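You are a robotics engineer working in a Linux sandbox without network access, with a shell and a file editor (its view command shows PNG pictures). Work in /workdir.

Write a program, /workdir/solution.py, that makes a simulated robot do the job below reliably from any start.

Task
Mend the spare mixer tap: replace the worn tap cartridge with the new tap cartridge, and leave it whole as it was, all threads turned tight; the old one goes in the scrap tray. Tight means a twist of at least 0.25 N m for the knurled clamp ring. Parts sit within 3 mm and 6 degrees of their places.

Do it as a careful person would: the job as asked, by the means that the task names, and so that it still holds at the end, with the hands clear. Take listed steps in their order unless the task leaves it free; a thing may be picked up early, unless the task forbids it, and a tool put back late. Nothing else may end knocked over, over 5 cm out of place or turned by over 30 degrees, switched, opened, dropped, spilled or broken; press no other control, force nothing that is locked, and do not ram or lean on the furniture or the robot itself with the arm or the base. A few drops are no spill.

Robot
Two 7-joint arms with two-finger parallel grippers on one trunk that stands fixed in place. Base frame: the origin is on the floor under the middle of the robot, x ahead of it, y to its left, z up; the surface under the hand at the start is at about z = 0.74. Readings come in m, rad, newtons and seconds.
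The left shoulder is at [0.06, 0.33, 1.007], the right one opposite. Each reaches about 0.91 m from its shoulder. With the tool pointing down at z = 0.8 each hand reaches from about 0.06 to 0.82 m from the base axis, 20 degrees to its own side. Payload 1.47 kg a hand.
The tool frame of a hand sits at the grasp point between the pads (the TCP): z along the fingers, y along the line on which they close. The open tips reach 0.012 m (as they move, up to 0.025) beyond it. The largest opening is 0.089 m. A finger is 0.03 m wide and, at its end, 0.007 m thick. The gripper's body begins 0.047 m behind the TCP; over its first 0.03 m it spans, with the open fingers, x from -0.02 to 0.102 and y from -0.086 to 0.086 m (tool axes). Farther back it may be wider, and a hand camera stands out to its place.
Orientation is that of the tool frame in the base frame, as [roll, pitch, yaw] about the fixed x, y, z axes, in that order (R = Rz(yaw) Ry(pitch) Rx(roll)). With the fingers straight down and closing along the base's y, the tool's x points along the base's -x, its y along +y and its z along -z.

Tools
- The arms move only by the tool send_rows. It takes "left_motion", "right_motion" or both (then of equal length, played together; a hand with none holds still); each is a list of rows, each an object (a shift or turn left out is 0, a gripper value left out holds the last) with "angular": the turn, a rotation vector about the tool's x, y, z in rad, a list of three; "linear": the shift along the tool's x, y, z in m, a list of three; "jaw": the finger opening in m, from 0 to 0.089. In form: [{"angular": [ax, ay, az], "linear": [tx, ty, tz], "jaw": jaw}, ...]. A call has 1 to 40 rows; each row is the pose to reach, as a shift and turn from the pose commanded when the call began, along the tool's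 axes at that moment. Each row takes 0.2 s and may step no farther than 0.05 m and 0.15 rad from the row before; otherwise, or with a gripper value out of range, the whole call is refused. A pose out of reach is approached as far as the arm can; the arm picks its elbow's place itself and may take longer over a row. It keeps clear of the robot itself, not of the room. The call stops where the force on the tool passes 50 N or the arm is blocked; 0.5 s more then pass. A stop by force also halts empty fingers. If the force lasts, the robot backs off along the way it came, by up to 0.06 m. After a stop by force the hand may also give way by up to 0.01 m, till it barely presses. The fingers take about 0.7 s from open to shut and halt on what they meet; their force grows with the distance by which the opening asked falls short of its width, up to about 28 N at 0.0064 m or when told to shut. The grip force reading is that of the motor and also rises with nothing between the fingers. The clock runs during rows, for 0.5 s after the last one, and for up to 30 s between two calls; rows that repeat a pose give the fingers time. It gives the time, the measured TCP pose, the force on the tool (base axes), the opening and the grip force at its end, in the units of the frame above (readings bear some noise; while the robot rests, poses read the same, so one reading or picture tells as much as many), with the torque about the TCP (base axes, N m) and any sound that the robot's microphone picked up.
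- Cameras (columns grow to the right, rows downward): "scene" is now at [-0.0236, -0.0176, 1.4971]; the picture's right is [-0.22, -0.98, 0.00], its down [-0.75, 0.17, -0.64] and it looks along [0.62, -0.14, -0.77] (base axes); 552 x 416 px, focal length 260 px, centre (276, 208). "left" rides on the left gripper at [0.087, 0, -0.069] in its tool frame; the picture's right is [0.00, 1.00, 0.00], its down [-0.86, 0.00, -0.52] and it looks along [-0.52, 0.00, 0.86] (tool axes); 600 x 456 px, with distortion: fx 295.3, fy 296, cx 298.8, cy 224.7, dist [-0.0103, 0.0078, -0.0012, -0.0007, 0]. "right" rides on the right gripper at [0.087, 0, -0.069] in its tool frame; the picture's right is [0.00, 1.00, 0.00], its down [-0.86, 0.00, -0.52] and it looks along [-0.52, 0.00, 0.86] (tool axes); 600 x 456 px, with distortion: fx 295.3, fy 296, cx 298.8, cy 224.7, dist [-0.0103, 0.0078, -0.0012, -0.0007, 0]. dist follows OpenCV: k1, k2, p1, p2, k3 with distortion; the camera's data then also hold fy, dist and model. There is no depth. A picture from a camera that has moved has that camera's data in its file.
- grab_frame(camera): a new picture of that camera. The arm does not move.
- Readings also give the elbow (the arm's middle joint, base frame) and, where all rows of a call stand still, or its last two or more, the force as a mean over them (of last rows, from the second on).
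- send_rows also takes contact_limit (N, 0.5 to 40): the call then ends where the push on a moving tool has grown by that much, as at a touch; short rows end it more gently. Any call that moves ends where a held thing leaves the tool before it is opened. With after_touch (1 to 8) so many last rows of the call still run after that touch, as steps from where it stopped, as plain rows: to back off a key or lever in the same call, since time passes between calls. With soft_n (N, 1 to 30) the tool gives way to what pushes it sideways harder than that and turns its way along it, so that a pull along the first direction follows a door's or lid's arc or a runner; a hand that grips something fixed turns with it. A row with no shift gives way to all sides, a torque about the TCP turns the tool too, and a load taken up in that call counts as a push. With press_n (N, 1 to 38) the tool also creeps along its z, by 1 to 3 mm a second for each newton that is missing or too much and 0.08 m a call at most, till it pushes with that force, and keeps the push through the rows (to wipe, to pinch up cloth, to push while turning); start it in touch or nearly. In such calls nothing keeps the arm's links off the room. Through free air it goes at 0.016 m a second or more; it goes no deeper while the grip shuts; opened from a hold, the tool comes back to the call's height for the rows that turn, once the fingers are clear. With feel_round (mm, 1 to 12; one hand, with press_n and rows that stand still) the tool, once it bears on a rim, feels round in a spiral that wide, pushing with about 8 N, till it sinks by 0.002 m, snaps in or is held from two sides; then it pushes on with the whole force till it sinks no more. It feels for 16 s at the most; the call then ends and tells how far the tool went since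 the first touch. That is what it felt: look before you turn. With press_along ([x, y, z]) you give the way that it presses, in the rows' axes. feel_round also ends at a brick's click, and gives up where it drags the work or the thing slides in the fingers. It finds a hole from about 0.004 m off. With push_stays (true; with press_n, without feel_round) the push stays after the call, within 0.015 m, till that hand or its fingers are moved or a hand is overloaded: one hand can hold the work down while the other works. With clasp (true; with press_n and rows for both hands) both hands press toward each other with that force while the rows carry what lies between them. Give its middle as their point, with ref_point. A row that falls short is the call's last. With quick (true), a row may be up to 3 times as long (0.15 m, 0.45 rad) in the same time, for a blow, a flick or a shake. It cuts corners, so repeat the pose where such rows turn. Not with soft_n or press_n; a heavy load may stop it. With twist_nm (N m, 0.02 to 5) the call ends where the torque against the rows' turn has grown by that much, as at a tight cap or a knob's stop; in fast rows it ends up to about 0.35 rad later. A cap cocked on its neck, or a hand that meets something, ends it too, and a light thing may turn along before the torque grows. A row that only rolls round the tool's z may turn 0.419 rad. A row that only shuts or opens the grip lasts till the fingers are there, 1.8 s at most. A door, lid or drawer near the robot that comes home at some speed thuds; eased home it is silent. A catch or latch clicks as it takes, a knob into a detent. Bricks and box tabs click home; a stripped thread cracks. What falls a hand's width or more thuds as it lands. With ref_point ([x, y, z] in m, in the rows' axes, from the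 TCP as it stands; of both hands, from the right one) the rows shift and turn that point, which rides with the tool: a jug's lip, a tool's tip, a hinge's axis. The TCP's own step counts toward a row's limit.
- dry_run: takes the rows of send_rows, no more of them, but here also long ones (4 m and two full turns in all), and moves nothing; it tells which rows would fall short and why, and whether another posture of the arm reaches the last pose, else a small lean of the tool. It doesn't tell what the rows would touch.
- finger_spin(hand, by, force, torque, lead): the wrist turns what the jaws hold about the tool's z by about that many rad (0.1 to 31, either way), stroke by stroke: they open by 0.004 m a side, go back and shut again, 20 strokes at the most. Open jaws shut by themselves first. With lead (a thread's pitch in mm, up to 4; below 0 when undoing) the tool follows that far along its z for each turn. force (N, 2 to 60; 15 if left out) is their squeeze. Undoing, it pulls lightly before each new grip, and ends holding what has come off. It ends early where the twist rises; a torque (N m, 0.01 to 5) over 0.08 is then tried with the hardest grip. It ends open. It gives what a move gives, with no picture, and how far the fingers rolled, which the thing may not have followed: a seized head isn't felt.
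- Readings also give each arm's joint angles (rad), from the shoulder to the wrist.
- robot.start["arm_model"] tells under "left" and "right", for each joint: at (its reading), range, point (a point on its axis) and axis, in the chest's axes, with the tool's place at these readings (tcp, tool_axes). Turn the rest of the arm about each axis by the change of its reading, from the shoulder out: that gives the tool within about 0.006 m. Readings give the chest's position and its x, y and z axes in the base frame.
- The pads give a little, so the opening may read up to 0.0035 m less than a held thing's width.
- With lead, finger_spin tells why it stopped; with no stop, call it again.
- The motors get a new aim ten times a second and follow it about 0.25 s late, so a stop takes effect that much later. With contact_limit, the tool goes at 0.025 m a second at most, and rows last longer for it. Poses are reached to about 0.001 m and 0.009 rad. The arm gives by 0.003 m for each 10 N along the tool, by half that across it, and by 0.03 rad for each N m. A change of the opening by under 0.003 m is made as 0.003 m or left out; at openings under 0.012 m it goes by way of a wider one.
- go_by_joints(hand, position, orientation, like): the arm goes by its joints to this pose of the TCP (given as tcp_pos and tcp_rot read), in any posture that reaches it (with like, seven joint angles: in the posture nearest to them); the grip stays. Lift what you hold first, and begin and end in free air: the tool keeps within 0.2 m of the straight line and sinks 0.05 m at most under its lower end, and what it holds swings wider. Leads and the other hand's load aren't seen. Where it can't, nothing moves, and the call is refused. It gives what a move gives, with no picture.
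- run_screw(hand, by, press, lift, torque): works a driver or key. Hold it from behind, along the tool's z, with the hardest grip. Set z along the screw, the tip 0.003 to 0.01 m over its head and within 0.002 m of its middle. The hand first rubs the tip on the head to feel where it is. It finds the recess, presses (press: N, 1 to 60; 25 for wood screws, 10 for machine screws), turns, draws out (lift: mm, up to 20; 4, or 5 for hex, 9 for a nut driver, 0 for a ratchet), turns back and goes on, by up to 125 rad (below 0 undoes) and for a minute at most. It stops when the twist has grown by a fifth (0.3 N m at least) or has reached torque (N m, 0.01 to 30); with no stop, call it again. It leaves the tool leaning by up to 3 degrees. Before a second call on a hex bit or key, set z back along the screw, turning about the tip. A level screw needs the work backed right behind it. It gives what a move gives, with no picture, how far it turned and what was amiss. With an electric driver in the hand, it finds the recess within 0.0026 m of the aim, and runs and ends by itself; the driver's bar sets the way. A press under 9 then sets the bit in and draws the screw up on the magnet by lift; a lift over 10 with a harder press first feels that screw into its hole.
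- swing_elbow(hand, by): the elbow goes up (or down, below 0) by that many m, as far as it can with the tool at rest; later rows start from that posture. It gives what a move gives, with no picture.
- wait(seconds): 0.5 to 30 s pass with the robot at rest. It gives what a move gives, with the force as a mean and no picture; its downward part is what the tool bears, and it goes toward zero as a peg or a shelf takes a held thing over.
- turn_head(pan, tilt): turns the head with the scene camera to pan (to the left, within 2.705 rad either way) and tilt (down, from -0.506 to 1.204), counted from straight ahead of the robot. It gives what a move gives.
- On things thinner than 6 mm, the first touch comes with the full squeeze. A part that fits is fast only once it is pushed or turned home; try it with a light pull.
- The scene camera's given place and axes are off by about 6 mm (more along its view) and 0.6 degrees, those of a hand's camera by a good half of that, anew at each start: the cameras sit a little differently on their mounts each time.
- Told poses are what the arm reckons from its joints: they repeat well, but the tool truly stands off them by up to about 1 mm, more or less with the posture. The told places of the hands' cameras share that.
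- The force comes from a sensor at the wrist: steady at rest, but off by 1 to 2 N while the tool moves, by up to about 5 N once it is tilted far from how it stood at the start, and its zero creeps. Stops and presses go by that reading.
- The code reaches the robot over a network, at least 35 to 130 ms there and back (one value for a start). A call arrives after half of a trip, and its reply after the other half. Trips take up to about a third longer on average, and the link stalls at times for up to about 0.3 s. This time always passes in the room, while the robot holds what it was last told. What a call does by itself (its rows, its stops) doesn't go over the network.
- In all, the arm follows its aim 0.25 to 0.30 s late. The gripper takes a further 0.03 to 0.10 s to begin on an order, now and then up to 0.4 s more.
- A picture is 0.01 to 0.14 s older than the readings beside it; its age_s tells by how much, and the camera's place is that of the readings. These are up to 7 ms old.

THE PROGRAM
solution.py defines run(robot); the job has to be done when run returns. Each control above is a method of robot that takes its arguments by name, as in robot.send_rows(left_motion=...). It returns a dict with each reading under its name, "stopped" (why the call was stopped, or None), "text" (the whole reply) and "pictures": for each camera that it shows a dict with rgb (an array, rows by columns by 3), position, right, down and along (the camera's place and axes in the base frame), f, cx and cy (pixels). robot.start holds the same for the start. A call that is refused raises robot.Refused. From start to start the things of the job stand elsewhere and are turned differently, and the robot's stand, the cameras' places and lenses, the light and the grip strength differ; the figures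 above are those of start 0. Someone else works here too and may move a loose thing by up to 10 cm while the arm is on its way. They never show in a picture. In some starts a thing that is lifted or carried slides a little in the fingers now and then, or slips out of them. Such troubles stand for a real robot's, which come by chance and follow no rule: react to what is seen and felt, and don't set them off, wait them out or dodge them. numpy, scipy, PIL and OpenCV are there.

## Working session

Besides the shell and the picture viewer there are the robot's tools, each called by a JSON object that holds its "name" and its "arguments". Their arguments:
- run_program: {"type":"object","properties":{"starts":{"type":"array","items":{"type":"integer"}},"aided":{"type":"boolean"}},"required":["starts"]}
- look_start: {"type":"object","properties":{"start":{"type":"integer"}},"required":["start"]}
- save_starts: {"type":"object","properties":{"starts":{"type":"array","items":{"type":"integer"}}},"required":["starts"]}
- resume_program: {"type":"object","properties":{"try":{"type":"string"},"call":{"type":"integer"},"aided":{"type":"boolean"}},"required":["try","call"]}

Start 0 reads:
clock: 0.0
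left_tcp_pos: [0.3689, 0.1292, 1.1537]
left_tcp_rot: [-3.14, 0.0, -3.142]
left_ft_force: [0.0, 0.0, 0.0]
left_moment: [0.0, 0.0, 0.0]
left_gripper_width: 0.0887
left_grip_force: 0.1
left_joint angles: [0.92, -0.342, -0.264, 1.834, -0.087, 1.639, -2.477]
left_elbow: [0.0401, 0.3781, 1.3002]
right_tcp_pos: [0.3997, -0.2328, 1.0853]
right_tcp_rot: [-3.142, 0.0, -3.14]
right_ft_force: [0.0, 0.0, 0.0]
right_moment: [0.0, 0.0, 0.0]
right_gripper_width: 0.0887
right_grip_force: 0.1
right_joint angles: [1.347, -0.658, -0.749, 2.087, -0.429, 1.567, -2.428]
right_elbow: [0.062, -0.483, 1.2618]
chest position: [0.0002, 0.0, 1.0069]
chest axes: [[1.0, 0.0004, 0.0], [-0.0004, 1.0, 0.0], [0.0, 0.0, 1.0]]
head pan, tilt: [-0.22, 0.88]
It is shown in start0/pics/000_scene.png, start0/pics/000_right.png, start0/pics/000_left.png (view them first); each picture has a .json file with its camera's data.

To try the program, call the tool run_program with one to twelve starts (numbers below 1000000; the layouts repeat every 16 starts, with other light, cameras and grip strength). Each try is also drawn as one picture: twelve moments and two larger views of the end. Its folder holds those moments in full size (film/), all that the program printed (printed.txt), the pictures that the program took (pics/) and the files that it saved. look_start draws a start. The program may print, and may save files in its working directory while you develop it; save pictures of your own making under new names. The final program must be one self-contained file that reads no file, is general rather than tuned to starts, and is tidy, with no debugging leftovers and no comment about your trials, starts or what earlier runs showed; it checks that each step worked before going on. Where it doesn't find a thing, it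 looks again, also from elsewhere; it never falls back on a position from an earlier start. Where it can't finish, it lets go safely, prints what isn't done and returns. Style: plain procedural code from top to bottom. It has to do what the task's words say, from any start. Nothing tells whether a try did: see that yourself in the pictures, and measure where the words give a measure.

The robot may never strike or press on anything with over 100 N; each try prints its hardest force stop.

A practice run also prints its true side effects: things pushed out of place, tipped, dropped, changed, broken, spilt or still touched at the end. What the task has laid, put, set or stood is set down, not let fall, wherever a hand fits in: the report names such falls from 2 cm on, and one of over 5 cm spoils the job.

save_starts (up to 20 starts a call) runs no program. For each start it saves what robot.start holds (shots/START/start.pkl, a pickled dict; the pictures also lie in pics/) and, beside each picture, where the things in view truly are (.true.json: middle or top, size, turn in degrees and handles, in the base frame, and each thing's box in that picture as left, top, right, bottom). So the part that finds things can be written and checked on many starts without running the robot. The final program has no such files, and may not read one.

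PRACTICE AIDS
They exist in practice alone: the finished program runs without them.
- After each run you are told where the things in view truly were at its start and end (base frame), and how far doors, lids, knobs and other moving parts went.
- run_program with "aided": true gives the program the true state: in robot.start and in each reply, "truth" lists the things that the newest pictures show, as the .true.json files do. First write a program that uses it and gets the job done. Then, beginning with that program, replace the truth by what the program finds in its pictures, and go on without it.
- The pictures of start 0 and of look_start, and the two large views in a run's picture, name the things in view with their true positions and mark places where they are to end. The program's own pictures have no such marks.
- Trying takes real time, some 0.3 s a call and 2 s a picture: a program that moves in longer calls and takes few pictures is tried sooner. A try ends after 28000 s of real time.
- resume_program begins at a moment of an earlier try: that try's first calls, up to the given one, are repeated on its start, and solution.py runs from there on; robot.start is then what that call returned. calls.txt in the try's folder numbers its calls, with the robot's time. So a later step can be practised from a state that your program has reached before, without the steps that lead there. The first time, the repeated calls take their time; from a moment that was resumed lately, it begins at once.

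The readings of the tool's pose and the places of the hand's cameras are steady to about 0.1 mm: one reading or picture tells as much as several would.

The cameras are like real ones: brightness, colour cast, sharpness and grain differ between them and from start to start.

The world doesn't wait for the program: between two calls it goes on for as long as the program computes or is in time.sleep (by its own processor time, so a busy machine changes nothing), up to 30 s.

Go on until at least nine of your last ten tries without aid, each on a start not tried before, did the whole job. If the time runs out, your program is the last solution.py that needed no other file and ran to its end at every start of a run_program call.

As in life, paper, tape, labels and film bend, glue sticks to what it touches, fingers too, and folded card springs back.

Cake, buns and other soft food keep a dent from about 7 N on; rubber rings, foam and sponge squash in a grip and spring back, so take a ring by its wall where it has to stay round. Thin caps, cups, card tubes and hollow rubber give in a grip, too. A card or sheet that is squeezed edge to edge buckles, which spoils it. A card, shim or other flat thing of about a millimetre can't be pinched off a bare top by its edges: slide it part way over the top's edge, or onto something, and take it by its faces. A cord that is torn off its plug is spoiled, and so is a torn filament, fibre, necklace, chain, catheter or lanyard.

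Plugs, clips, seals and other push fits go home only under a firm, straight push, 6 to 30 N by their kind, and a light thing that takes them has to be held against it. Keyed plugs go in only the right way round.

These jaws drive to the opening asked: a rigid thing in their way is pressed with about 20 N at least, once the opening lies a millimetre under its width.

```bash
cd /workdir; ls -laR . | head -50; for f in start0/pics/*.json; do echo $f; cat $f; echo; done; nproc; python3 -c "import cv2, scipy, numpy; print(cv2.__version__, scipy.__version__, numpy.__version__)"
```

```text
.:
total 16
drwxr-xr-x  4 agent agent 4096 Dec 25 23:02 .
drwxr-xr-x 22 root  root  4096 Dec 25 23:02 ..
drwxr-xr-x  2 agent agent 4096 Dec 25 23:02 pics
drwxr-xr-x  3 agent agent 4096 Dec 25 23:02 start0

./pics:
total 8
drwxr-xr-x 2 agent agent 4096 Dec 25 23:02 .
drwxr-xr-x 4 agent agent 4096 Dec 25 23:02 ..

./start0:
total 12
drwxr-xr-x 3 agent agent 4096 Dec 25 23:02 .
drwxr-xr-x 4 agent agent 4096 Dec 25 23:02 ..
drwxr-xr-x 2 agent agent 4096 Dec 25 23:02 pics

./start0/pics:
total 1048
drwxr-xr-x 2 agent agent   4096 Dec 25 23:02 .
drwxr-xr-x 3 agent agent   4096 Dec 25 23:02 ..
-rw-r--r-- 1 agent agent    277 Jan  1  1970 000_left.json
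-rw-r--r-- 1 agent agent 405310 Jan  1  1970 000_left.png
-rw-r--r-- 1 agent agent    273 Jan  1  1970 000_right.json
-rw-r--r-- 1 agent agent 337483 Jan  1  1970 000_right.png
-rw-r--r-- 1 agent agent    199 Jan  1  1970 000_scene.json
-rw-r--r-- 1 agent agent 305740 Jan  1  1970 000_scene.png
start0/pics/000_left.json
{"position": [0.2822, 0.1291, 1.2235], "right": [-0.0001, 1.0, -0.0022], "down": [0.8562, 0.0012, 0.5165], "along": [0.5165, -0.0019, -0.8562], "f": 295.3, "cx": 298.8, "cy": 224.7, "fy": 296.0, "dist": [-0.0103, 0.0078, -0.0012, -0.0007, 0], "model": "radial", "age_s": 0.053}
start0/pics/000_right.json
{"position": [0.3137, -0.2318, 1.155], "right": [-0.0012, 1.0, -0.0008], "down": [0.856, 0.0014, 0.517], "along": [0.517, -0.0001, -0.856], "f": 295.3, "cx": 298.8, "cy": 224.7, "fy": 296.0, "dist": [-0.0103, 0.0078, -0.0012, -0.0007, 0], "model": "radial", "age_s": 0.046}
start0/pics/000_scene.json
{"position": [-0.0236, -0.0176, 1.4971], "right": [-0.2177, -0.976, 0.0], "down": [-0.752, 0.1677, -0.6375], "along": [0.6222, -0.1388, -0.7704], "f": 259.8, "cx": 276.0, "cy": 208.0, "age_s": 0.025}
2
4.12.0 1.16.1 2.3.5
```

View /workdir/start0/pics/000_scene.png

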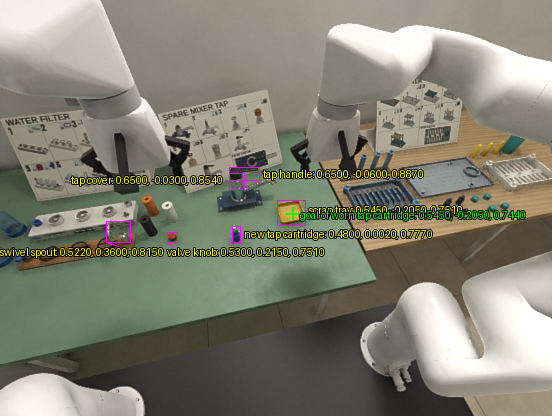

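View /workdir/start0/pics/000_right.png

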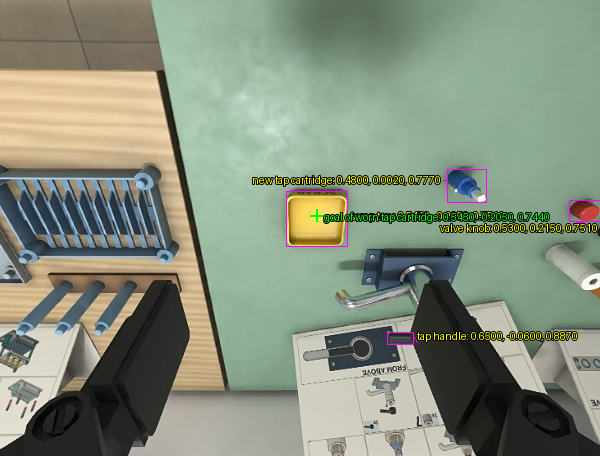

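View /workdir/start0/pics/000_left.png

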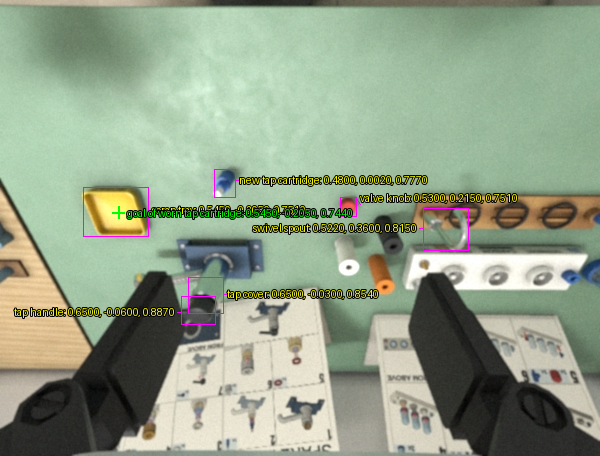

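{"name": "save_starts", "arguments": {"starts": [0,1,2,3,4,5,6,7,8,9,10,11,12,13,14,15]}}

```text
shots/0: start.pkl, pics/000_scene.true.json, pics/000_right.true.json, pics/000_left.true.json
shots/1: start.pkl, pics/000_scene.true.json, pics/000_right.true.json, pics/000_left.true.json
shots/2: start.pkl, pics/000_scene.true.json, pics/000_right.true.json, pics/000_left.true.json
shots/3: start.pkl, pics/000_scene.true.json, pics/000_right.true.json, pics/000_left.true.json
shots/4: start.pkl, pics/000_scene.true.json, pics/000_right.true.json, pics/000_left.true.json
shots/5: start.pkl, pics/000_scene.true.json, pics/000_right.true.json, pics/000_left.true.json
shots/6: start.pkl, pics/000_scene.true.json, pics/000_right.true.json, pics/000_left.true.json
shots/7: start.pkl, pics/000_scene.true.json, pics/000_right.true.json, pics/000_left.true.json
shots/8: start.pkl, pics/000_scene.true.json, pics/000_right.true.json, pics/000_left.true.json
shots/9: start.pkl, pics/000_scene.true.json, pics/000_right.true.json, pics/000_left.true.json
shots/10: start.pkl, pics/000_scene.true.json, pics/000_right.true.json, pics/000_left.true.json
shots/11: start.pkl, pics/000_scene.true.json, pics/000_right.true.json, pics/000_left.true.json
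shots/12: start.pkl, pics/000_scene.true.json, pics/000_right.true.json, pics/000_left.true.json
shots/13: start.pkl, pics/000_scene.true.json, pics/000_right.true.json, pics/000_left.true.json
shots/14: start.pkl, pics/000_scene.true.json, pics/000_right.true.json, pics/000_left.true.json
shots/15: start.pkl, pics/000_scene.true.json, pics/000_right.true.json, pics/000_left.true.json
```

```bash
cd /workdir; ls shots/0 shots/0/pics; cat shots/0/pics/000_scene.true.json; echo; cat shots/0/pics/000_right.true.json; echo; python3 -c "
import pickle
d=pickle.load(open('shots/0/start.pkl','rb'))
for k,v in d.items():
    if k=='pictures':
        for c,p in v.items(): print(c,{a:(b if a!='rgb' else b.shape) for a,b in p.items()})
    else: print(k,':',v)
"
```

```text
shots/0:
pics
start.pkl

shots/0/pics:
000_left.json
000_left.png
000_left.true.json
000_right.json
000_right.png
000_right.true.json
000_scene.json
000_scene.png
000_scene.true.json
{"time_s": 0.0, "things": [{"name": "new tap cartridge", "centre": [0.48, 0.002, 0.777], "size": [0.026, 0.029, 0.074], "yaw": 27.0, "tilt": 0, "foot_top_z": [0.74, 0.814], "box": [232, 226, 240, 243]}, {"name": "tap handle", "centre": [0.65, -0.06, 0.887], "size": [0.1, 0.04, 0.026], "yaw": -90.0, "tilt": 2, "foot_top_z": [0.873, 0.902], "box": [229, 167, 259, 180]}, {"name": "tap cover", "centre": [0.65, -0.03, 0.854], "size": [0.048, 0.048, 0.038], "yaw": -90.0, "tilt": 0, "foot_top_z": [0.835, 0.874], "box": [229, 173, 244, 189]}, {"name": "tap scrap", "top": [0.545, -0.205, 0.744], "size": [0.084, 0.084], "yaw": -90.0}, {"name": "scrap tray", "centre": [0.545, -0.205, 0.751], "size": [0.09, 0.09, 0.022], "yaw": -90.0, "tilt": 0, "foot_top_z": [0.74, 0.762], "box": [277, 200, 305, 225]}, {"name": "valve knob", "centre": [0.53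, 0.215, 0.751], "size": [0.027, 0.027, 0.023], "yaw": -90.0, "tilt": 0, "foot_top_z": [0.74, 0.763], "box": [167, 232, 177, 242]}, {"name": "swivel spout", "centre": [0.522, 0.36, 0.815], "size": [0.023, 0.068, 0.13], "yaw": -90.0, "tilt": 0, "foot_top_z": [0.75, 0.88], "box": [106, 221, 130, 242]}]}
{"time_s": 0.0, "things": [{"name": "new tap cartridge", "centre": [0.48, 0.002, 0.777], "size": [0.026, 0.029, 0.074], "yaw": 27.0, "tilt": 0, "foot_top_z": [0.74, 0.814], "box": [447, 169, 486, 202]}, {"name": "tap handle", "centre": [0.65, -0.06, 0.887], "size": [0.1, 0.04, 0.026], "yaw": -90.0, "tilt": 2, "foot_top_z": [0.873, 0.902], "box": [387, 332, 413, 344]}, {"name": "tap cover", "centre": [0.65, -0.03, 0.854], "size": [0.048, 0.048, 0.038], "yaw": -90.0, "tilt": 0, "foot_top_z": [0.835, 0.874]}, {"name": "tap scrap", "top": [0.545, -0.205, 0.744], "size": [0.084, 0.084], "yaw": -90.0}, {"name": "scrap tray", "centre": [0.545, -0.205, 0.751], "size": [0.09, 0.09, 0.022], "yaw": -90.0, "tilt": 0, "foot_top_z": [0.74, 0.762], "box": [286, 191, 347, 246]}, {"name": "valve knob", "centre": [0.53, 0.215, 0.751], "size": [0.027, 0.027, 0.023], "yaw": -90.0, "tilt": 0, "foot_top_z": [0.74, 0.763], "box": [569, 200, 600, 221]}, {"name": "swivel spout", "centre": [0.522, 0.36, 0.815], "size": [0.023, 0.068, 0.13], "yaw": -90.0, "tilt": 0, "foot_top_z": [0.75, 0.88]}]}
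stopped : None
text : clock: 0.0
left_tcp_pos: [0.3689, 0.1292, 1.1537]
left_tcp_rot: [-3.14, 0.0, -3.142]
left_ft_force: [0.0, 0.0, 0.0]
left_moment: [0.0, 0.0, 0.0]
left_gripper_width: 0.0887
left_grip_force: 0.1
left_joint angles: [0.92, -0.342, -0.264, 1.834, -0.087, 1.639, -2.477]
left_elbow: [0.0401, 0.3781, 1.3002]
right_tcp_pos: [0.3997, -0.2328, 1.0853]
right_tcp_rot: [-3.142, 0.0, -3.14]
right_ft_force: [0.0, 0.0, 0.0]
right_moment: [0.0, 0.0, 0.0]
right_gripper_width: 0.0887
right_grip_force: 0.1
right_joint angles: [1.347, -0.658, -0.749, 2.087, -0.429, 1.567, -2.428]
right_elbow: [0.062, -0.483, 1.2618]
chest position: [0.0002, 0.0, 1.0069]
chest axes: [[1.0, 0.0004, 0.0], [-0.0004, 1.0, 0.0], [0.0, 0.0, 1.0]]
head pan, tilt: [-0.22, 0.88]
clock : 0.0
left_tcp_pos : [0.3689, 0.1292, 1.1537]
left_tcp_rot : [-3.14, 0.0, -3.142]
left_ft_force : [0.0, 0.0, 0.0]
left_moment : [0.0, 0.0, 0.0]
left_gripper_width : 0.0887
left_grip_force : 0.1
left_joint angles : [0.92, -0.342, -0.264, 1.834, -0.087, 1.639, -2.477]
left_elbow : [0.0401, 0.3781, 1.3002]
right_tcp_pos : [0.3997, -0.2328, 1.0853]
right_tcp_rot : [-3.142, 0.0, -3.14]
right_ft_force : [0.0, 0.0, 0.0]
right_moment : [0.0, 0.0, 0.0]
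right_gripper_width : 0.0887
right_grip_force : 0.1
right_joint angles : [1.347, -0.658, -0.749, 2.087, -0.429, 1.567, -2.428]
right_elbow : [0.062, -0.483, 1.2618]
chest position : [0.0002, 0.0, 1.0069]
chest axes : [[1.0, 0.0004, 0.0], [-0.0004, 1.0, 0.0], [0.0, 0.0, 1.0]]
head pan, tilt : [-0.22, 0.88]
scene {'position': array([-0.0236, -0.0176,  1.4971]), 'right': array([-0.2177, -0.976 ,  0.    ]), 'down': array([-0.752 ,  0.1677, -0.6375]), 'along': array([ 0.6222, -0.1388, -0.7704]), 'f': 259.8, 'cx': 276.0, 'cy': 208.0, 'age_s': 0.025, 'rgb': (416, 552, 3)}
right {'position': array([ 0.3137, -0.2318,  1.155 ]), 'right': array([-1.2e-03,  1.0e+00, -8.0e-04]), 'down': array([0.856 , 0.0014, 0.517 ]), 'along': array([ 5.17e-01, -1.00e-04, -8.56e-01]), 'f': 295.3, 'cx': 298.8, 'cy': 224.7, 'fy': 296.0, 'dist': array([-0.0103,  0.0078, -0.0012, -0.0007,  0.    ]), 'model': 'radial', 'age_s': 0.046, 'rgb': (456, 600, 3)}
left {'position': array([0.2822, 0.1291, 1.2235]), 'right': array([-1.0e-04,  1.0e+00, -2.2e-03]), 'down': array([0.8562, 0.0012, 0.5165]), 'along': array([ 0.5165, -0.0019, -0.8562]), 'f': 295.3, 'cx': 298.8, 'cy': 224.7, 'fy': 296.0, 'dist': array([-0.0103,  0.0078, -0.0012, -0.0007,  0.    ]), 'model': 'radial', 'age_s': 0.053, 'rgb': (456, 600, 3)}
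arm_model : {'left': {'at': [0.91944, -0.34208, -0.26267, 1.83364, -0.08657, 1.63799, -2.47645], 'range': [[-3.05433, 3.05433], [-2.02458, 2.05949], [-3.05433, 3.05433], [-0.05236, 3.15905], [-3.05433, 3.05433], [-1.65806, 3.10669], [-3.05433, 3.05433]], 'point': [[0.06, 0.33, 0.0], [0.06, 0.33, 0.0], [0.0004, 0.4081, 0.276], [0.0402, 0.3784, 0.293], [0.3091, 0.1761, 0.3933], [0.3091, 0.1761, 0.3933], [0.3689, 0.129, 0.2964]], 'axis': [[0.0, 0.0, -1.0], [0.7952, 0.6063, 0.0], [0.2034, -0.2667, -0.9421], [0.6196, 0.7801, -0.0871], [-0.7849, 0.6158, -0.068], [0.6173, 0.7867, -0.0008], [-0.0001, 0.0011, 1.0]], 'slides': [False, False, False, False, False, False, False], 'tcp': [0.3689, 0.1289, 0.1466], 'tool_axes': [[-1.0, 0.0001, -0.0001], [0.0001, 1.0, -0.0011], [0.0001, -0.0011, -1.0]]}, 'right': {'at': [1.34809, -0.65729, -0.74962, 2.08776, -0.42953, 1.56783, -2.42845], 'range': [[-3.05433, 3.05433], [-2.02458, 2.05949], [-3.05433, 3.05433], [-0.05236, 3.15905], [-3.05433, 3.05433], [-1.65806, 3.10669], [-3.05433, 3.05433]], 'point': [[0.06, -0.33, 0.0], [0.06, -0.33, 0.0], [0.0204, -0.5046, 0.232], [0.0621, -0.4828, 0.2554], [0.3421, -0.2828, 0.3251], [0.3421, -0.2828, 0.3251], [0.3996, -0.233, 0.2281]], 'axis': [[0.0, 0.0, 1.0], [-0.9753, 0.2209, 0.0], [-0.135, -0.5958, 0.7917], [-0.5947, 0.6878, 0.4163], [0.7557, 0.6549, -0.0025], [-0.6549, 0.7557, -0.0002], [0.0005, 0.0001, -1.0]], 'slides': [False, False, False, False, False, False, False], 'tcp': [0.3997, -0.233, 0.0783], 'tool_axes': [[-1.0, -0.001, -0.0005], [-0.001, 1.0, 0.0001], [0.0005, 0.0001, -1.0]]}}
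```

```bash
cd /workdir; cat > summ.py <<'E'
import json,pickle,glob,sys
for s in range(16):
    d=pickle.load(open(f'shots/{s}/start.pkl','rb'))
    th={}
    for c in ['scene','right','left']:
        for t in json.load(open(f'shots/{s}/pics/000_{c}.true.json'))['things']:
            th[t['name']]=t
    print('---',s,d['left_tcp_pos'],d['right_tcp_pos'],d['head pan, tilt'],d['chest position'],d['chest axes'][0])
    for n,t in th.items():
        print('   ',n,t.get('centre',t.get('top')),t['size'],t['yaw'],t.get('tilt'),t.get('foot_top_z'))
E
python3 summ.py
python3 -c "
from PIL import Image
for k in range(2):
    im=Image.new('RGB',(552*3,416*3))
    for i in range(8):
        im.paste(Image.open(f'shots/{k*8+i}/pics/000_scene.png'),((i%3)*552,(i//3)*416))
    im.save(f'pics/sc{k}.png')
"
```

```text
--- 0 [0.3689, 0.1292, 1.1537] [0.3997, -0.2328, 1.0853] [-0.22, 0.88] [0.0002, 0.0, 1.0069] [1.0, 0.0004, 0.0]
    new tap cartridge [0.48, 0.002, 0.777] [0.026, 0.029, 0.074] 27.0 0 [0.74, 0.814]
    tap handle [0.65, -0.06, 0.887] [0.1, 0.04, 0.026] -90.0 2 [0.873, 0.902]
    tap cover [0.65, -0.03, 0.854] [0.048, 0.048, 0.038] -90.0 0 [0.835, 0.874]
    tap scrap [0.545, -0.205, 0.744] [0.084, 0.084] -90.0 None None
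    scrap tray [0.545, -0.205, 0.751] [0.09, 0.09, 0.022] -90.0 0 [0.74, 0.762]
    valve knob [0.53, 0.215, 0.751] [0.027, 0.027, 0.023] -90.0 0 [0.74, 0.763]
    swivel spout [0.522, 0.36, 0.815] [0.023, 0.068, 0.13] -90.0 0 [0.75, 0.88]
--- 1 [0.3347, 0.2031, 1.1474] [0.3825, -0.0841, 1.1457] [0.225, 0.799] [0.0001, -0.0001, 1.007] [1.0, 0.0, 0.0]
    new tap cartridge [0.582, 0.121, 0.777] [0.026, 0.029, 0.074] -150.0 0 [0.74, 0.814]
    tap handle [0.7, 0.09, 0.887] [0.1, 0.04, 0.026] -90.0 2 [0.873, 0.902]
    tap cover [0.7, 0.12, 0.854] [0.048, 0.048, 0.038] -90.0 0 [0.835, 0.874]
    tap scrap [0.574, 0.224, 0.744] [0.084, 0.084] 78.0 None None
--- 2 [0.3297, 0.2127, 1.1654] [0.3775, -0.1042, 1.1031] [0.293, 0.867] [0.0002, -0.0001, 1.007] [1.0, 0.0004, 0.0]
    new tap cartridge [0.467, 0.174, 0.777] [0.026, 0.029, 0.074] 94.0 0 [0.74, 0.814]
    tap handle [0.65, 0.09, 0.887] [0.1, 0.04, 0.026] -90.0 2 [0.873, 0.902]
    tap cover [0.65, 0.12, 0.854] [0.048, 0.048, 0.038] -90.0 0 [0.835, 0.874]
    tap scrap [0.555, 0.075, 0.744] [0.084, 0.084] 8.0 None None
    scrap tray [0.555, 0.075, 0.751] [0.09, 0.09, 0.022] 8.0 0 [0.74, 0.762]
--- 3 [0.3562, 0.1614, 1.0941] [0.3768, -0.1066, 1.0941] [-0.141, 0.956] [-0.0001, 0.0001, 1.007] [1.0, 0.0004, 0.0]
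    new tap cartridge [0.371, 0.125, 0.777] [0.026, 0.029, 0.074] 147.0 0 [0.74, 0.814]
    tap handle [0.6, 0.04, 0.887] [0.1, 0.04, 0.026] -90.0 2 [0.873, 0.902]
    tap cover [0.6, 0.07, 0.854] [0.048, 0.048, 0.038] -90.0 0 [0.835, 0.874]
    tap scrap [0.495, -0.105, 0.744] [0.084, 0.084] -90.0 None None
    scrap tray [0.495, -0.105, 0.751] [0.09, 0.09, 0.022] -90.0 0 [0.74, 0.762]
    valve knob [0.48, 0.315, 0.751] [0.027, 0.027, 0.023] -90.0 0 [0.74, 0.763]
    sediment cartridge [0.565, 0.315, 0.78] [0.033, 0.033, 0.08] -90.0 0 [0.74, 0.82]
    carbon cartridge [0.52, 0.385, 0.78] [0.033, 0.033, 0.08] -90.0 0 [0.74, 0.82]
    swivel spout [0.472, 0.46, 0.815] [0.023, 0.068, 0.13] -90.0 0 [0.75, 0.88]
--- 4 [0.3633, 0.1466, 1.0933] [0.4116, -0.2119, 1.0698] [-0.145, 0.93] [0.0, -0.0002, 1.0069] [1.0, 0.0004, 0.0]
    new tap cartridge [0.372, 0.021, 0.777] [0.026, 0.029, 0.074] -44.0 0 [0.74, 0.814]
    tap handle [0.6, -0.11, 0.887] [0.1, 0.04, 0.026] -90.0 2 [0.873, 0.902]
    tap cover [0.6, -0.08, 0.854] [0.048, 0.048, 0.038] -90.0 0 [0.835, 0.874]
    tap scrap [0.496, -0.042, 0.744] [0.084, 0.084] -54.0 None None
    swivel spout [0.472, 0.31, 0.815] [0.023, 0.068, 0.13] -90.0 0 [0.75, 0.88]
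    carbon cartridge [0.52, 0.235, 0.78] [0.033, 0.033, 0.08] -90.0 0 [0.74, 0.82]
    valve knob [0.48, 0.165, 0.751] [0.027, 0.027, 0.023] -90.0 0 [0.74, 0.763]
    sediment cartridge [0.565, 0.165, 0.78] [0.033, 0.033, 0.08] -90.0 0 [0.74, 0.82]
    scrap tray [0.496, -0.042, 0.751] [0.09, 0.09, 0.022] -54.0 0 [0.74, 0.762]
    mineral cartridge [0.61, 0.235, 0.78] [0.033, 0.033, 0.08] -90.0 0 [0.74, 0.82]
    housing seal [0.495, 0.375, 0.758] [0.053, 0.053, 0.005] -90.0 0 [0.756, 0.761]
--- 5 [0.374, 0.1164, 1.14] [0.3673, -0.1364, 1.1256] [0.044, 0.848] [-0.0, -0.0002, 1.007] [1.0, 0.0, 0.0]
    new tap cartridge [0.664, 0.103, 0.777] [0.026, 0.029, 0.074] -103.0 0 [0.74, 0.814]
    tap handle [0.65, -0.06, 0.887] [0.1, 0.04, 0.026] -90.0 2 [0.873, 0.902]
    tap cover [0.65, -0.03, 0.854] [0.048, 0.048, 0.038] -90.0 0 [0.835, 0.874]
    tap scrap [0.537, 0.01, 0.744] [0.084, 0.084] 139.0 None None
    valve knob [0.53, 0.215, 0.751] [0.027, 0.027, 0.023] -90.0 0 [0.74, 0.763]
    swivel spout [0.522, 0.36, 0.815] [0.023, 0.068, 0.13] -90.0 0 [0.75, 0.88]
    scrap tray [0.537, 0.01, 0.751] [0.09, 0.09, 0.022] 139.0 0 [0.74, 0.762]
    carbon cartridge [0.57, 0.285, 0.78] [0.033, 0.033, 0.08] -90.0 0 [0.74, 0.82]
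    sediment cartridge [0.615, 0.215, 0.78] [0.033, 0.033, 0.08] -90.0 0 [0.74, 0.82]
--- 6 [0.4225, 0.1893, 1.077] [0.3611, -0.1511, 1.0903] [0.091, 0.922] [-0.0, 0.0002, 1.0069] [1.0, 0.0004, 0.0]
    new tap cartridge [0.415, -0.058, 0.777] [0.026, 0.029, 0.074] 104.0 0 [0.74, 0.814]
    tap handle [0.6, 0.04, 0.887] [0.1, 0.04, 0.026] -90.0 2 [0.873, 0.902]
    tap cover [0.6, 0.07, 0.854] [0.048, 0.048, 0.038] -90.0 0 [0.835, 0.874]
    tap scrap [0.495, -0.105, 0.744] [0.084, 0.084] -90.0 None None
    sediment cartridge [0.565, 0.315, 0.78] [0.033, 0.033, 0.08] -90.0 0 [0.74, 0.82]
    valve knob [0.48, 0.315, 0.751] [0.027, 0.027, 0.023] -90.0 0 [0.74, 0.763]
    carbon cartridge [0.52, 0.385, 0.78] [0.033, 0.033, 0.08] -90.0 0 [0.74, 0.82]
    scrap tray [0.495, -0.105, 0.751] [0.09, 0.09, 0.022] -90.0 0 [0.74, 0.762]
    swivel spout [0.472, 0.46, 0.815] [0.023, 0.068, 0.13] -90.0 0 [0.75, 0.88]
    mineral cartridge [0.61, 0.385, 0.78] [0.033, 0.033, 0.08] -90.0 0 [0.74, 0.82]
--- 7 [0.3777, 0.1039, 1.1401] [0.3993, -0.2346, 1.0901] [0.045, 0.88] [0.0001, -0.0001, 1.0071] [1.0, 0.0004, 0.0]
    new tap cartridge [0.739, -0.109, 0.777] [0.026, 0.029, 0.074] -97.0 0 [0.74, 0.814]
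    tap handle [0.65, -0.06, 0.887] [0.1, 0.04, 0.026] -90.0 2 [0.873, 0.902]
    tap cover [0.65, -0.03, 0.854] [0.048, 0.048, 0.038] -90.0 0 [0.835, 0.874]
    tap scrap [0.483, 0.037, 0.744] [0.084, 0.084] 73.0 None None
    scrap tray [0.483, 0.037, 0.751] [0.09, 0.09, 0.022] 73.0 0 [0.74, 0.762]
    valve knob [0.53, 0.215, 0.751] [0.027, 0.027, 0.023] -90.0 0 [0.74, 0.763]
    swivel spout [0.522, 0.36, 0.815] [0.023, 0.068, 0.13] -90.0 0 [0.75, 0.88]
    sediment cartridge [0.615, 0.215, 0.78] [0.033, 0.033, 0.08] -90.0 0 [0.74, 0.82]
    carbon cartridge [0.57, 0.285, 0.78] [0.033, 0.033, 0.08] -90.0 0 [0.74, 0.82]
--- 8 [0.3737, 0.1174, 1.0827] [0.4219, -0.1909, 1.0868] [0.021, 0.923] [-0.0002, 0.0001, 1.007] [1.0, 0.0004, 0.0]
    new tap cartridge [0.402, 0.035, 0.777] [0.026, 0.029, 0.074] -103.0 0 [0.74, 0.814]
    tap handle [0.6, -0.11, 0.887] [0.1, 0.04, 0.026] -90.0 2 [0.873, 0.902]
    tap cover [0.6, -0.08, 0.854] [0.048, 0.048, 0.038] -90.0 0 [0.835, 0.874]
    tap scrap [0.467, -0.068, 0.744] [0.084, 0.084] -53.0 None None
    swivel spout [0.472, 0.31, 0.815] [0.023, 0.068, 0.13] -90.0 0 [0.75, 0.88]
    valve knob [0.48, 0.165, 0.751] [0.027, 0.027, 0.023] -90.0 0 [0.74, 0.763]
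    carbon cartridge [0.52, 0.235, 0.78] [0.033, 0.033, 0.08] -90.0 0 [0.74, 0.82]
    sediment cartridge [0.565, 0.165, 0.78] [0.033, 0.033, 0.08] -90.0 0 [0.74, 0.82]
    scrap tray [0.467, -0.068, 0.751] [0.09, 0.09, 0.022] -53.0 0 [0.74, 0.762]
    mineral cartridge [0.61, 0.235, 0.78] [0.033, 0.033, 0.08] -90.0 0 [0.74, 0.82]
    housing seal [0.495, 0.375, 0.758] [0.053, 0.053, 0.005] -90.0 0 [0.756, 0.761]
--- 9 [0.3467, 0.1828, 1.1628] [0.3683, -0.1333, 1.1067] [-0.023, 0.876] [-0.0001, 0.0, 1.0069] [1.0, 0.0, 0.0]
    new tap cartridge [0.614, -0.083, 0.777] [0.026, 0.029, 0.074] -5.0 0 [0.74, 0.814]
    tap handle [0.6, 0.04, 0.887] [0.1, 0.04, 0.026] -90.0 2 [0.873, 0.902]
    tap cover [0.6, 0.07, 0.854] [0.048, 0.048, 0.038] -90.0 0 [0.835, 0.874]
    tap scrap [0.495, -0.105, 0.744] [0.084, 0.084] -90.0 None None
    scrap tray [0.495, -0.105, 0.751] [0.09, 0.09, 0.022] -90.0 0 [0.74, 0.762]
--- 10 [0.3713, 0.1238, 1.1436] [0.4006, -0.2313, 1.0837] [-0.164, 0.866] [0.0, 0.0, 1.0071] [1.0, 0.0004, 0.0]
    new tap cartridge [0.595, 0.105, 0.777] [0.026, 0.029, 0.074] 148.0 0 [0.74, 0.814]
    tap handle [0.6, -0.11, 0.887] [0.1, 0.04, 0.026] -90.0 2 [0.873, 0.902]
    tap cover [0.6, -0.08, 0.854] [0.048, 0.048, 0.038] -90.0 0 [0.835, 0.874]
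    tap scrap [0.495, -0.255, 0.744] [0.084, 0.084] -90.0 None None
    scrap tray [0.495, -0.255, 0.751] [0.09, 0.09, 0.022] -90.0 0 [0.74, 0.762]
    swivel spout [0.472, 0.31, 0.815] [0.023, 0.068, 0.13] -90.0 0 [0.75, 0.88]
    carbon cartridge [0.52, 0.235, 0.78] [0.033, 0.033, 0.08] -90.0 0 [0.74, 0.82]
    valve knob [0.48, 0.165, 0.751] [0.027, 0.027, 0.023] -90.0 0 [0.74, 0.763]
    sediment cartridge [0.565, 0.165, 0.78] [0.033, 0.033, 0.08] -90.0 0 [0.74, 0.82]
    mineral cartridge [0.61, 0.235, 0.78] [0.033, 0.033, 0.08] -90.0 0 [0.74, 0.82]
--- 11 [0.3672, 0.1353, 1.1383] [0.3728, -0.1193, 1.1545] [0.045, 0.906] [-0.0001, -0.0002, 1.0069] [1.0, 0.0004, 0.0]
    new tap cartridge [0.697, -0.133, 0.777] [0.026, 0.029, 0.074] 28.0 0 [0.74, 0.814]
    tap handle [0.6, -0.01, 0.887] [0.1, 0.04, 0.026] -90.0 2 [0.873, 0.902]
    tap cover [0.6, 0.02, 0.854] [0.048, 0.048, 0.038] -90.0 0 [0.835, 0.874]
    tap scrap [0.443, 0.081, 0.744] [0.084, 0.084] 113.0 None None
    scrap tray [0.443, 0.081, 0.751] [0.09, 0.09, 0.022] 113.0 0 [0.74, 0.762]
    valve knob [0.48, 0.265, 0.751] [0.027, 0.027, 0.023] -90.0 0 [0.74, 0.763]
    sediment cartridge [0.565, 0.265, 0.78] [0.033, 0.033, 0.08] -90.0 0 [0.74, 0.82]
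    carbon cartridge [0.52, 0.335, 0.78] [0.033, 0.033, 0.08] -90.0 0 [0.74, 0.82]
    swivel spout [0.472, 0.41, 0.815] [0.023, 0.068, 0.13] -90.0 0 [0.75, 0.88]
--- 12 [0.3869, 0.0617, 1.1614] [0.3945, -0.2435, 1.0967] [-0.169, 0.892] [-0.0001, -0.0001, 1.007] [1.0, 0.0004, 0.0]
    new tap cartridge [0.442, 0.051, 0.777] [0.026, 0.029, 0.074] -90.0 0 [0.74, 0.814]
    tap handle [0.6, -0.11, 0.887] [0.1, 0.04, 0.026] -90.0 2 [0.873, 0.902]
    tap cover [0.6, -0.08, 0.854] [0.048, 0.048, 0.038] -90.0 0 [0.835, 0.874]
    tap scrap [0.495, -0.255, 0.744] [0.084, 0.084] -90.0 None None
    scrap tray [0.495, -0.255, 0.751] [0.09, 0.09, 0.022] -90.0 0 [0.74, 0.762]
    valve knob [0.48, 0.165, 0.751] [0.027, 0.027, 0.023] -90.0 0 [0.74, 0.763]
    sediment cartridge [0.565, 0.165, 0.78] [0.033, 0.033, 0.08] -90.0 0 [0.74, 0.82]
    swivel spout [0.472, 0.31, 0.815] [0.023, 0.068, 0.13] -90.0 0 [0.75, 0.88]
    carbon cartridge [0.52, 0.235, 0.78] [0.033, 0.033, 0.08] -90.0 0 [0.74, 0.82]
--- 13 [0.3739, 0.1163, 1.1761] [0.3945, -0.2417, 1.116] [-0.208, 0.922] [-0.0002, -0.0001, 1.0071] [1.0, 0.0004, 0.0]
    new tap cartridge [0.636, -0.154, 0.777] [0.026, 0.029, 0.074] 93.0 0 [0.74, 0.814]
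    tap handle [0.6, -0.06, 0.887] [0.1, 0.04, 0.026] -90.0 2 [0.873, 0.902]
    tap cover [0.6, -0.03, 0.854] [0.048, 0.048, 0.038] -90.0 0 [0.835, 0.874]
    tap scrap [0.479, -0.041, 0.744] [0.084, 0.084] -14.0 None None
    scrap tray [0.479, -0.041, 0.751] [0.09, 0.09, 0.022] -14.0 0 [0.74, 0.762]
    valve knob [0.48, 0.215, 0.751] [0.027, 0.027, 0.023] -90.0 0 [0.74, 0.763]
--- 14 [0.3782, 0.0995, 1.0999] [0.3922, -0.245, 1.0956] [-0.138, 0.859] [0.0, 0.0, 1.007] [1.0, 0.0004, 0.0]
    new tap cartridge [0.594, 0.1, 0.777] [0.026, 0.029, 0.074] 45.0 0 [0.74, 0.814]
    tap handle [0.6, -0.11, 0.887] [0.1, 0.04, 0.026] -90.0 2 [0.873, 0.902]
    tap cover [0.6, -0.08, 0.854] [0.048, 0.048, 0.038] -90.0 0 [0.835, 0.874]
    tap scrap [0.495, -0.255, 0.744] [0.084, 0.084] -90.0 None None
    scrap tray [0.495, -0.255, 0.751] [0.09, 0.09, 0.022] -90.0 0 [0.74, 0.762]
    valve knob [0.48, 0.165, 0.751] [0.027, 0.027, 0.023] -90.0 0 [0.74, 0.763]
    swivel spout [0.472, 0.31, 0.815] [0.023, 0.068, 0.13] -90.0 0 [0.75, 0.88]
    carbon cartridge [0.52, 0.235, 0.78] [0.033, 0.033, 0.08] -90.0 0 [0.74, 0.82]
    sediment cartridge [0.565, 0.165, 0.78] [0.033, 0.033, 0.08] -90.0 0 [0.74, 0.82]
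    mineral cartridge [0.61, 0.235, 0.78] [0.033, 0.033, 0.08] -90.0 0 [0.74, 0.82]
--- 15 [0.3767, 0.1073, 1.1623] [0.3959, -0.2397, 1.1136] [-0.002, 0.841] [0.0001, -0.0001, 1.007] [1.0, 0.0004, 0.0]
    new tap cartridge [0.605, 0.104, 0.777] [0.026, 0.029, 0.074] 54.0 0 [0.74, 0.814]
    tap handle [0.65, -0.06, 0.887] [0.1, 0.04, 0.026] -90.0 2 [0.873, 0.902]
    tap cover [0.65, -0.03, 0.854] [0.048, 0.048, 0.038] -90.0 0 [0.835, 0.874]
    tap scrap [0.545, -0.205, 0.744] [0.084, 0.084] -90.0 None None
    scrap tray [0.545, -0.205, 0.751] [0.09, 0.09, 0.022] -90.0 0 [0.74, 0.762]
```

View /workdir/pics/sc0.png

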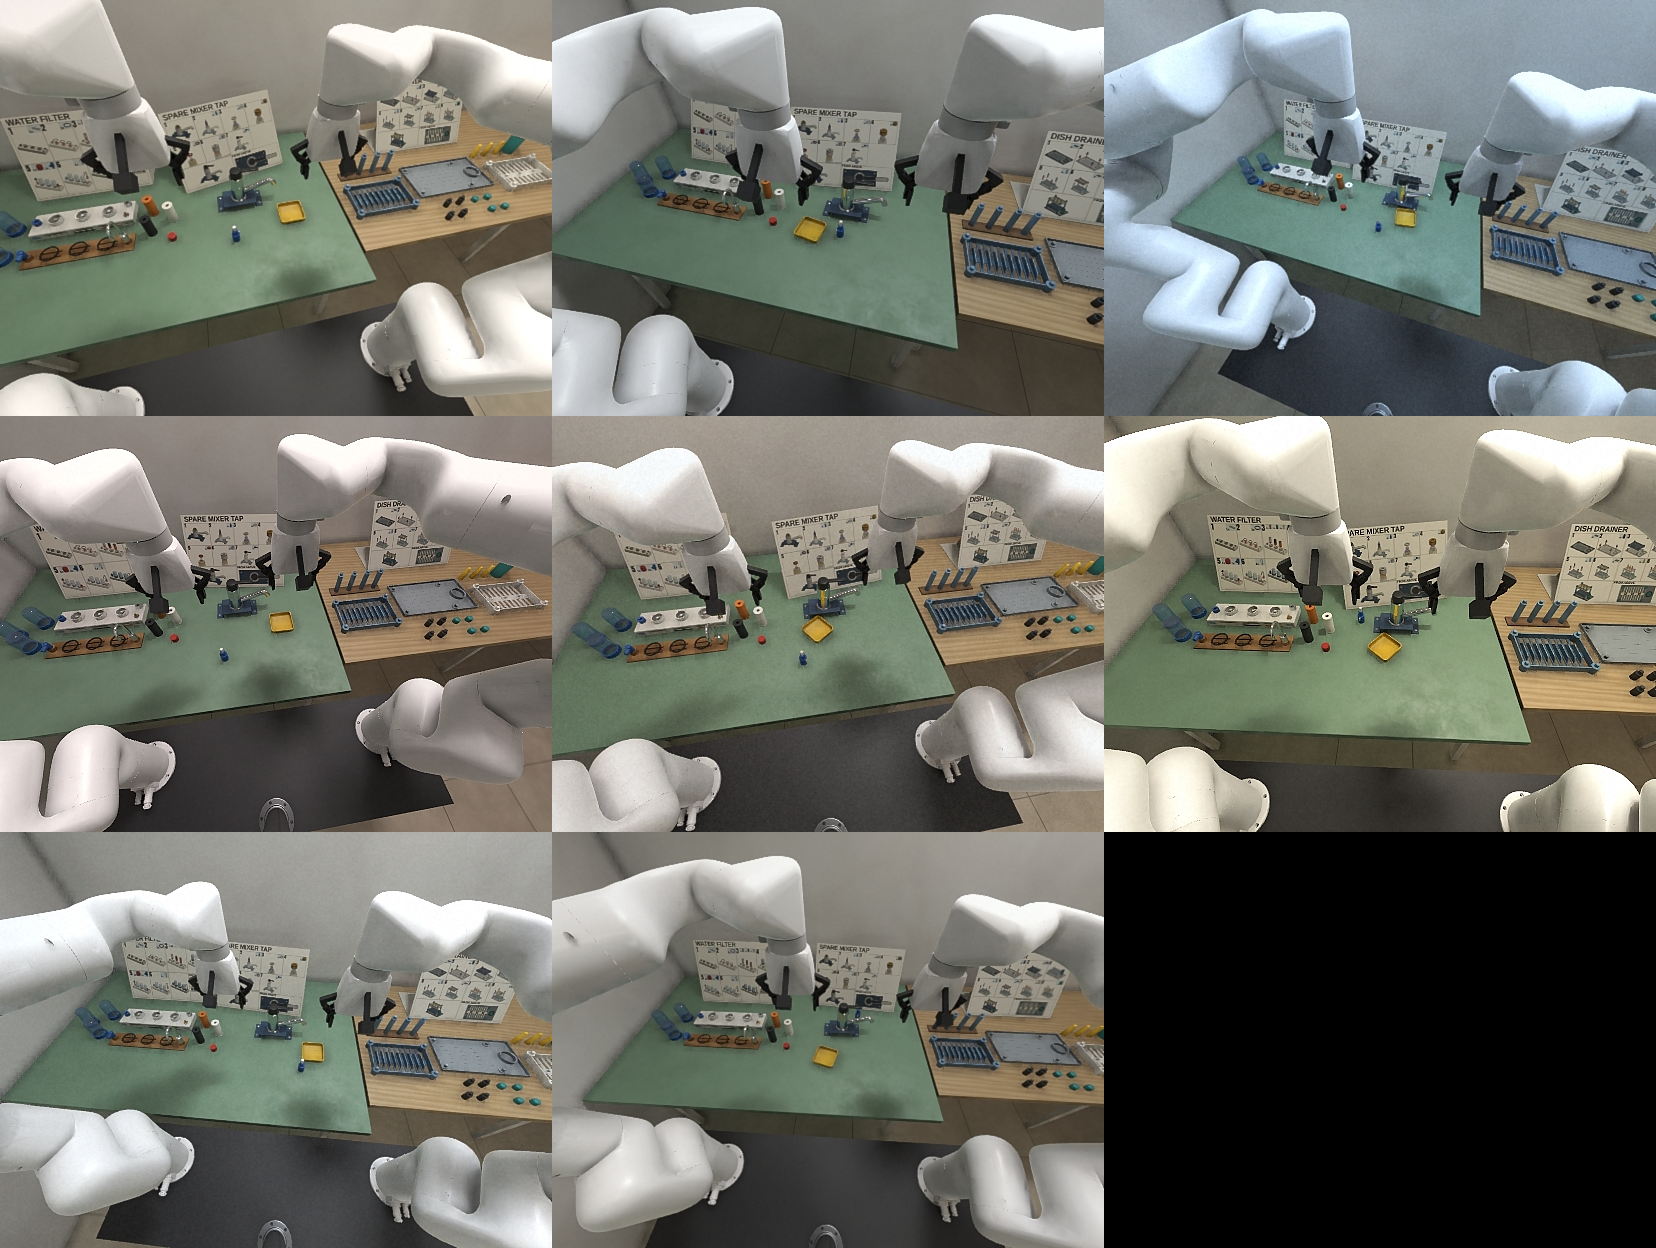

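View /workdir/pics/sc1.png

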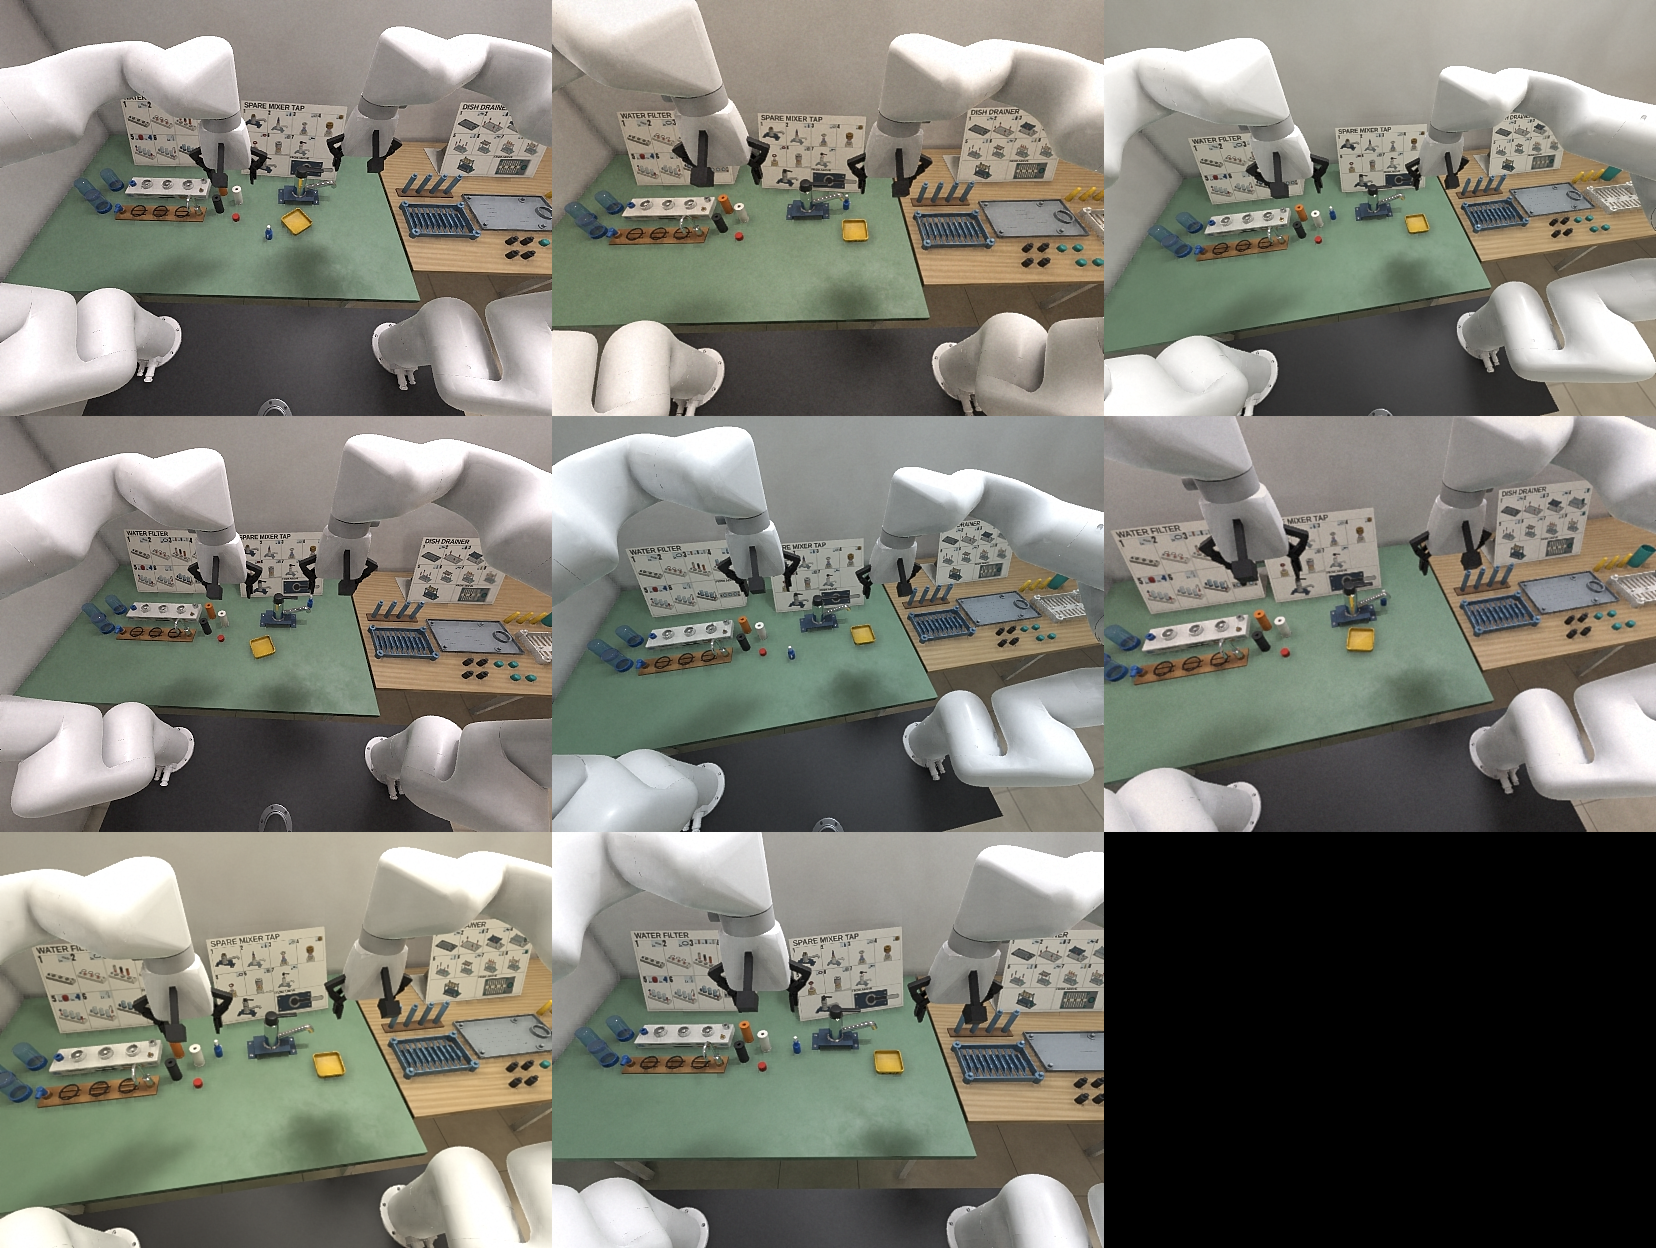

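```bash
cd /workdir; mkdir -p dev; cat > dev/lib0.py <<'E'
import numpy as np, cv2
from scipy.spatial.transform import Rotation as Rot
S={}
def note(r):
    S['r']=r
    return r
def pose(h):
    r=S['r']
    return np.array(r[h+'_tcp_pos'],float), Rot.from_euler('xyz',r[h+'_tcp_rot']).as_matrix()
DOWN=np.diag([-1.,1,-1])
def Rz(a): return Rot.from_euler('z',a).as_matrix()
def Ry(a): return Rot.from_euler('y',a).as_matrix()
def Rx(a): return Rot.from_euler('x',a).as_matrix()
def ori(yaw=0,tilt=0): return Rz(np.radians(yaw))@Ry(-np.radians(tilt))@DOWN
def show(h,tag=''):
    r=S['r']
    print(tag,'t=%.1f'%r['clock'],h,r[h+'_tcp_pos'],r[h+'_tcp_rot'],'F',r[h+'_ft_force'],'M',r[h+'_moment'],'w',r[h+'_gripper_width'],'g',r[h+'_grip_force'],'stop',r['stopped'])
def move(robot,h,p=None,R=None,jaw=None,step=0.03,astep=0.12,**kw):
    for it in range(6):
        p0,R0=pose(h)
        p1=p0 if p is None else np.array(p,float)
        R1=R0 if R is None else R
        d=R0.T@(p1-p0); w=Rot.from_matrix(R0.T@R1).as_rotvec()
        n=int(max(1,np.ceil(np.linalg.norm(d)/step),np.ceil(np.linalg.norm(w)/astep)))
        rows=[]
        for i in range(1,min(n,40)+1):
            row={'linear':(d*i/n).tolist(),'angular':(w*i/n).tolist()}
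            if jaw is not None: row['jaw']=jaw
            rows.append(row)
        r=note(robot.send_rows(**{h+'_motion':rows},**kw))
        if n<=40 or r['stopped']: break
    return r
def grip(robot,h,jaw):
    return note(robot.send_rows(**{h+'_motion':[{'jaw':jaw}]}))
CAM=np.array([0.087,0,-0.069]); ALONG=np.array([-0.517,0,0.856])
def look(robot,h,target,dist,yaw,tilt,**kw):
    R=ori(yaw,tilt)
    p=np.array(target)-R@ALONG*dist-R@CAM
    r=move(robot,h,p,R,**kw)
    show(h,'look')
    return r
E
cat dev/lib0.py > solution.py; cat >> solution.py <<'E'
def run(robot):
    note(robot.start)
    h='right'
    r=move(robot,'left',[0.35,0.3,1.15])
    print(r['text']); print(r.keys(), r['pictures'].keys())
    r=look(robot,h,[0.85,-0.03,0.92],0.33,0,35)
    r=robot.grab_frame(camera=h)
    print(r['text']); print(r.keys(), r['pictures'].keys())
    for y in (0.05,-0.03,-0.11):
        r=look(robot,h,[0.85,y,0.95],0.19,0,30)
        robot.grab_frame(camera=h)
    r=move(robot,h,[0.5,-0.05,1.0])
    r=look(robot,h,[0.65,-0.03,0.85],0.17,0,25)
    robot.grab_frame(camera=h)
    r=look(robot,h,[0.65,-0.03,0.88],0.17,0,0)
    robot.grab_frame(camera=h)
    r=look(robot,h,[0.48,0.002,0.80],0.17,0,0)
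    robot.grab_frame(camera=h)
    r=look(robot,h,[0.48,0.002,0.78],0.16,0,30)
    robot.grab_frame(camera=h)
E
```

```text
(no output)
```

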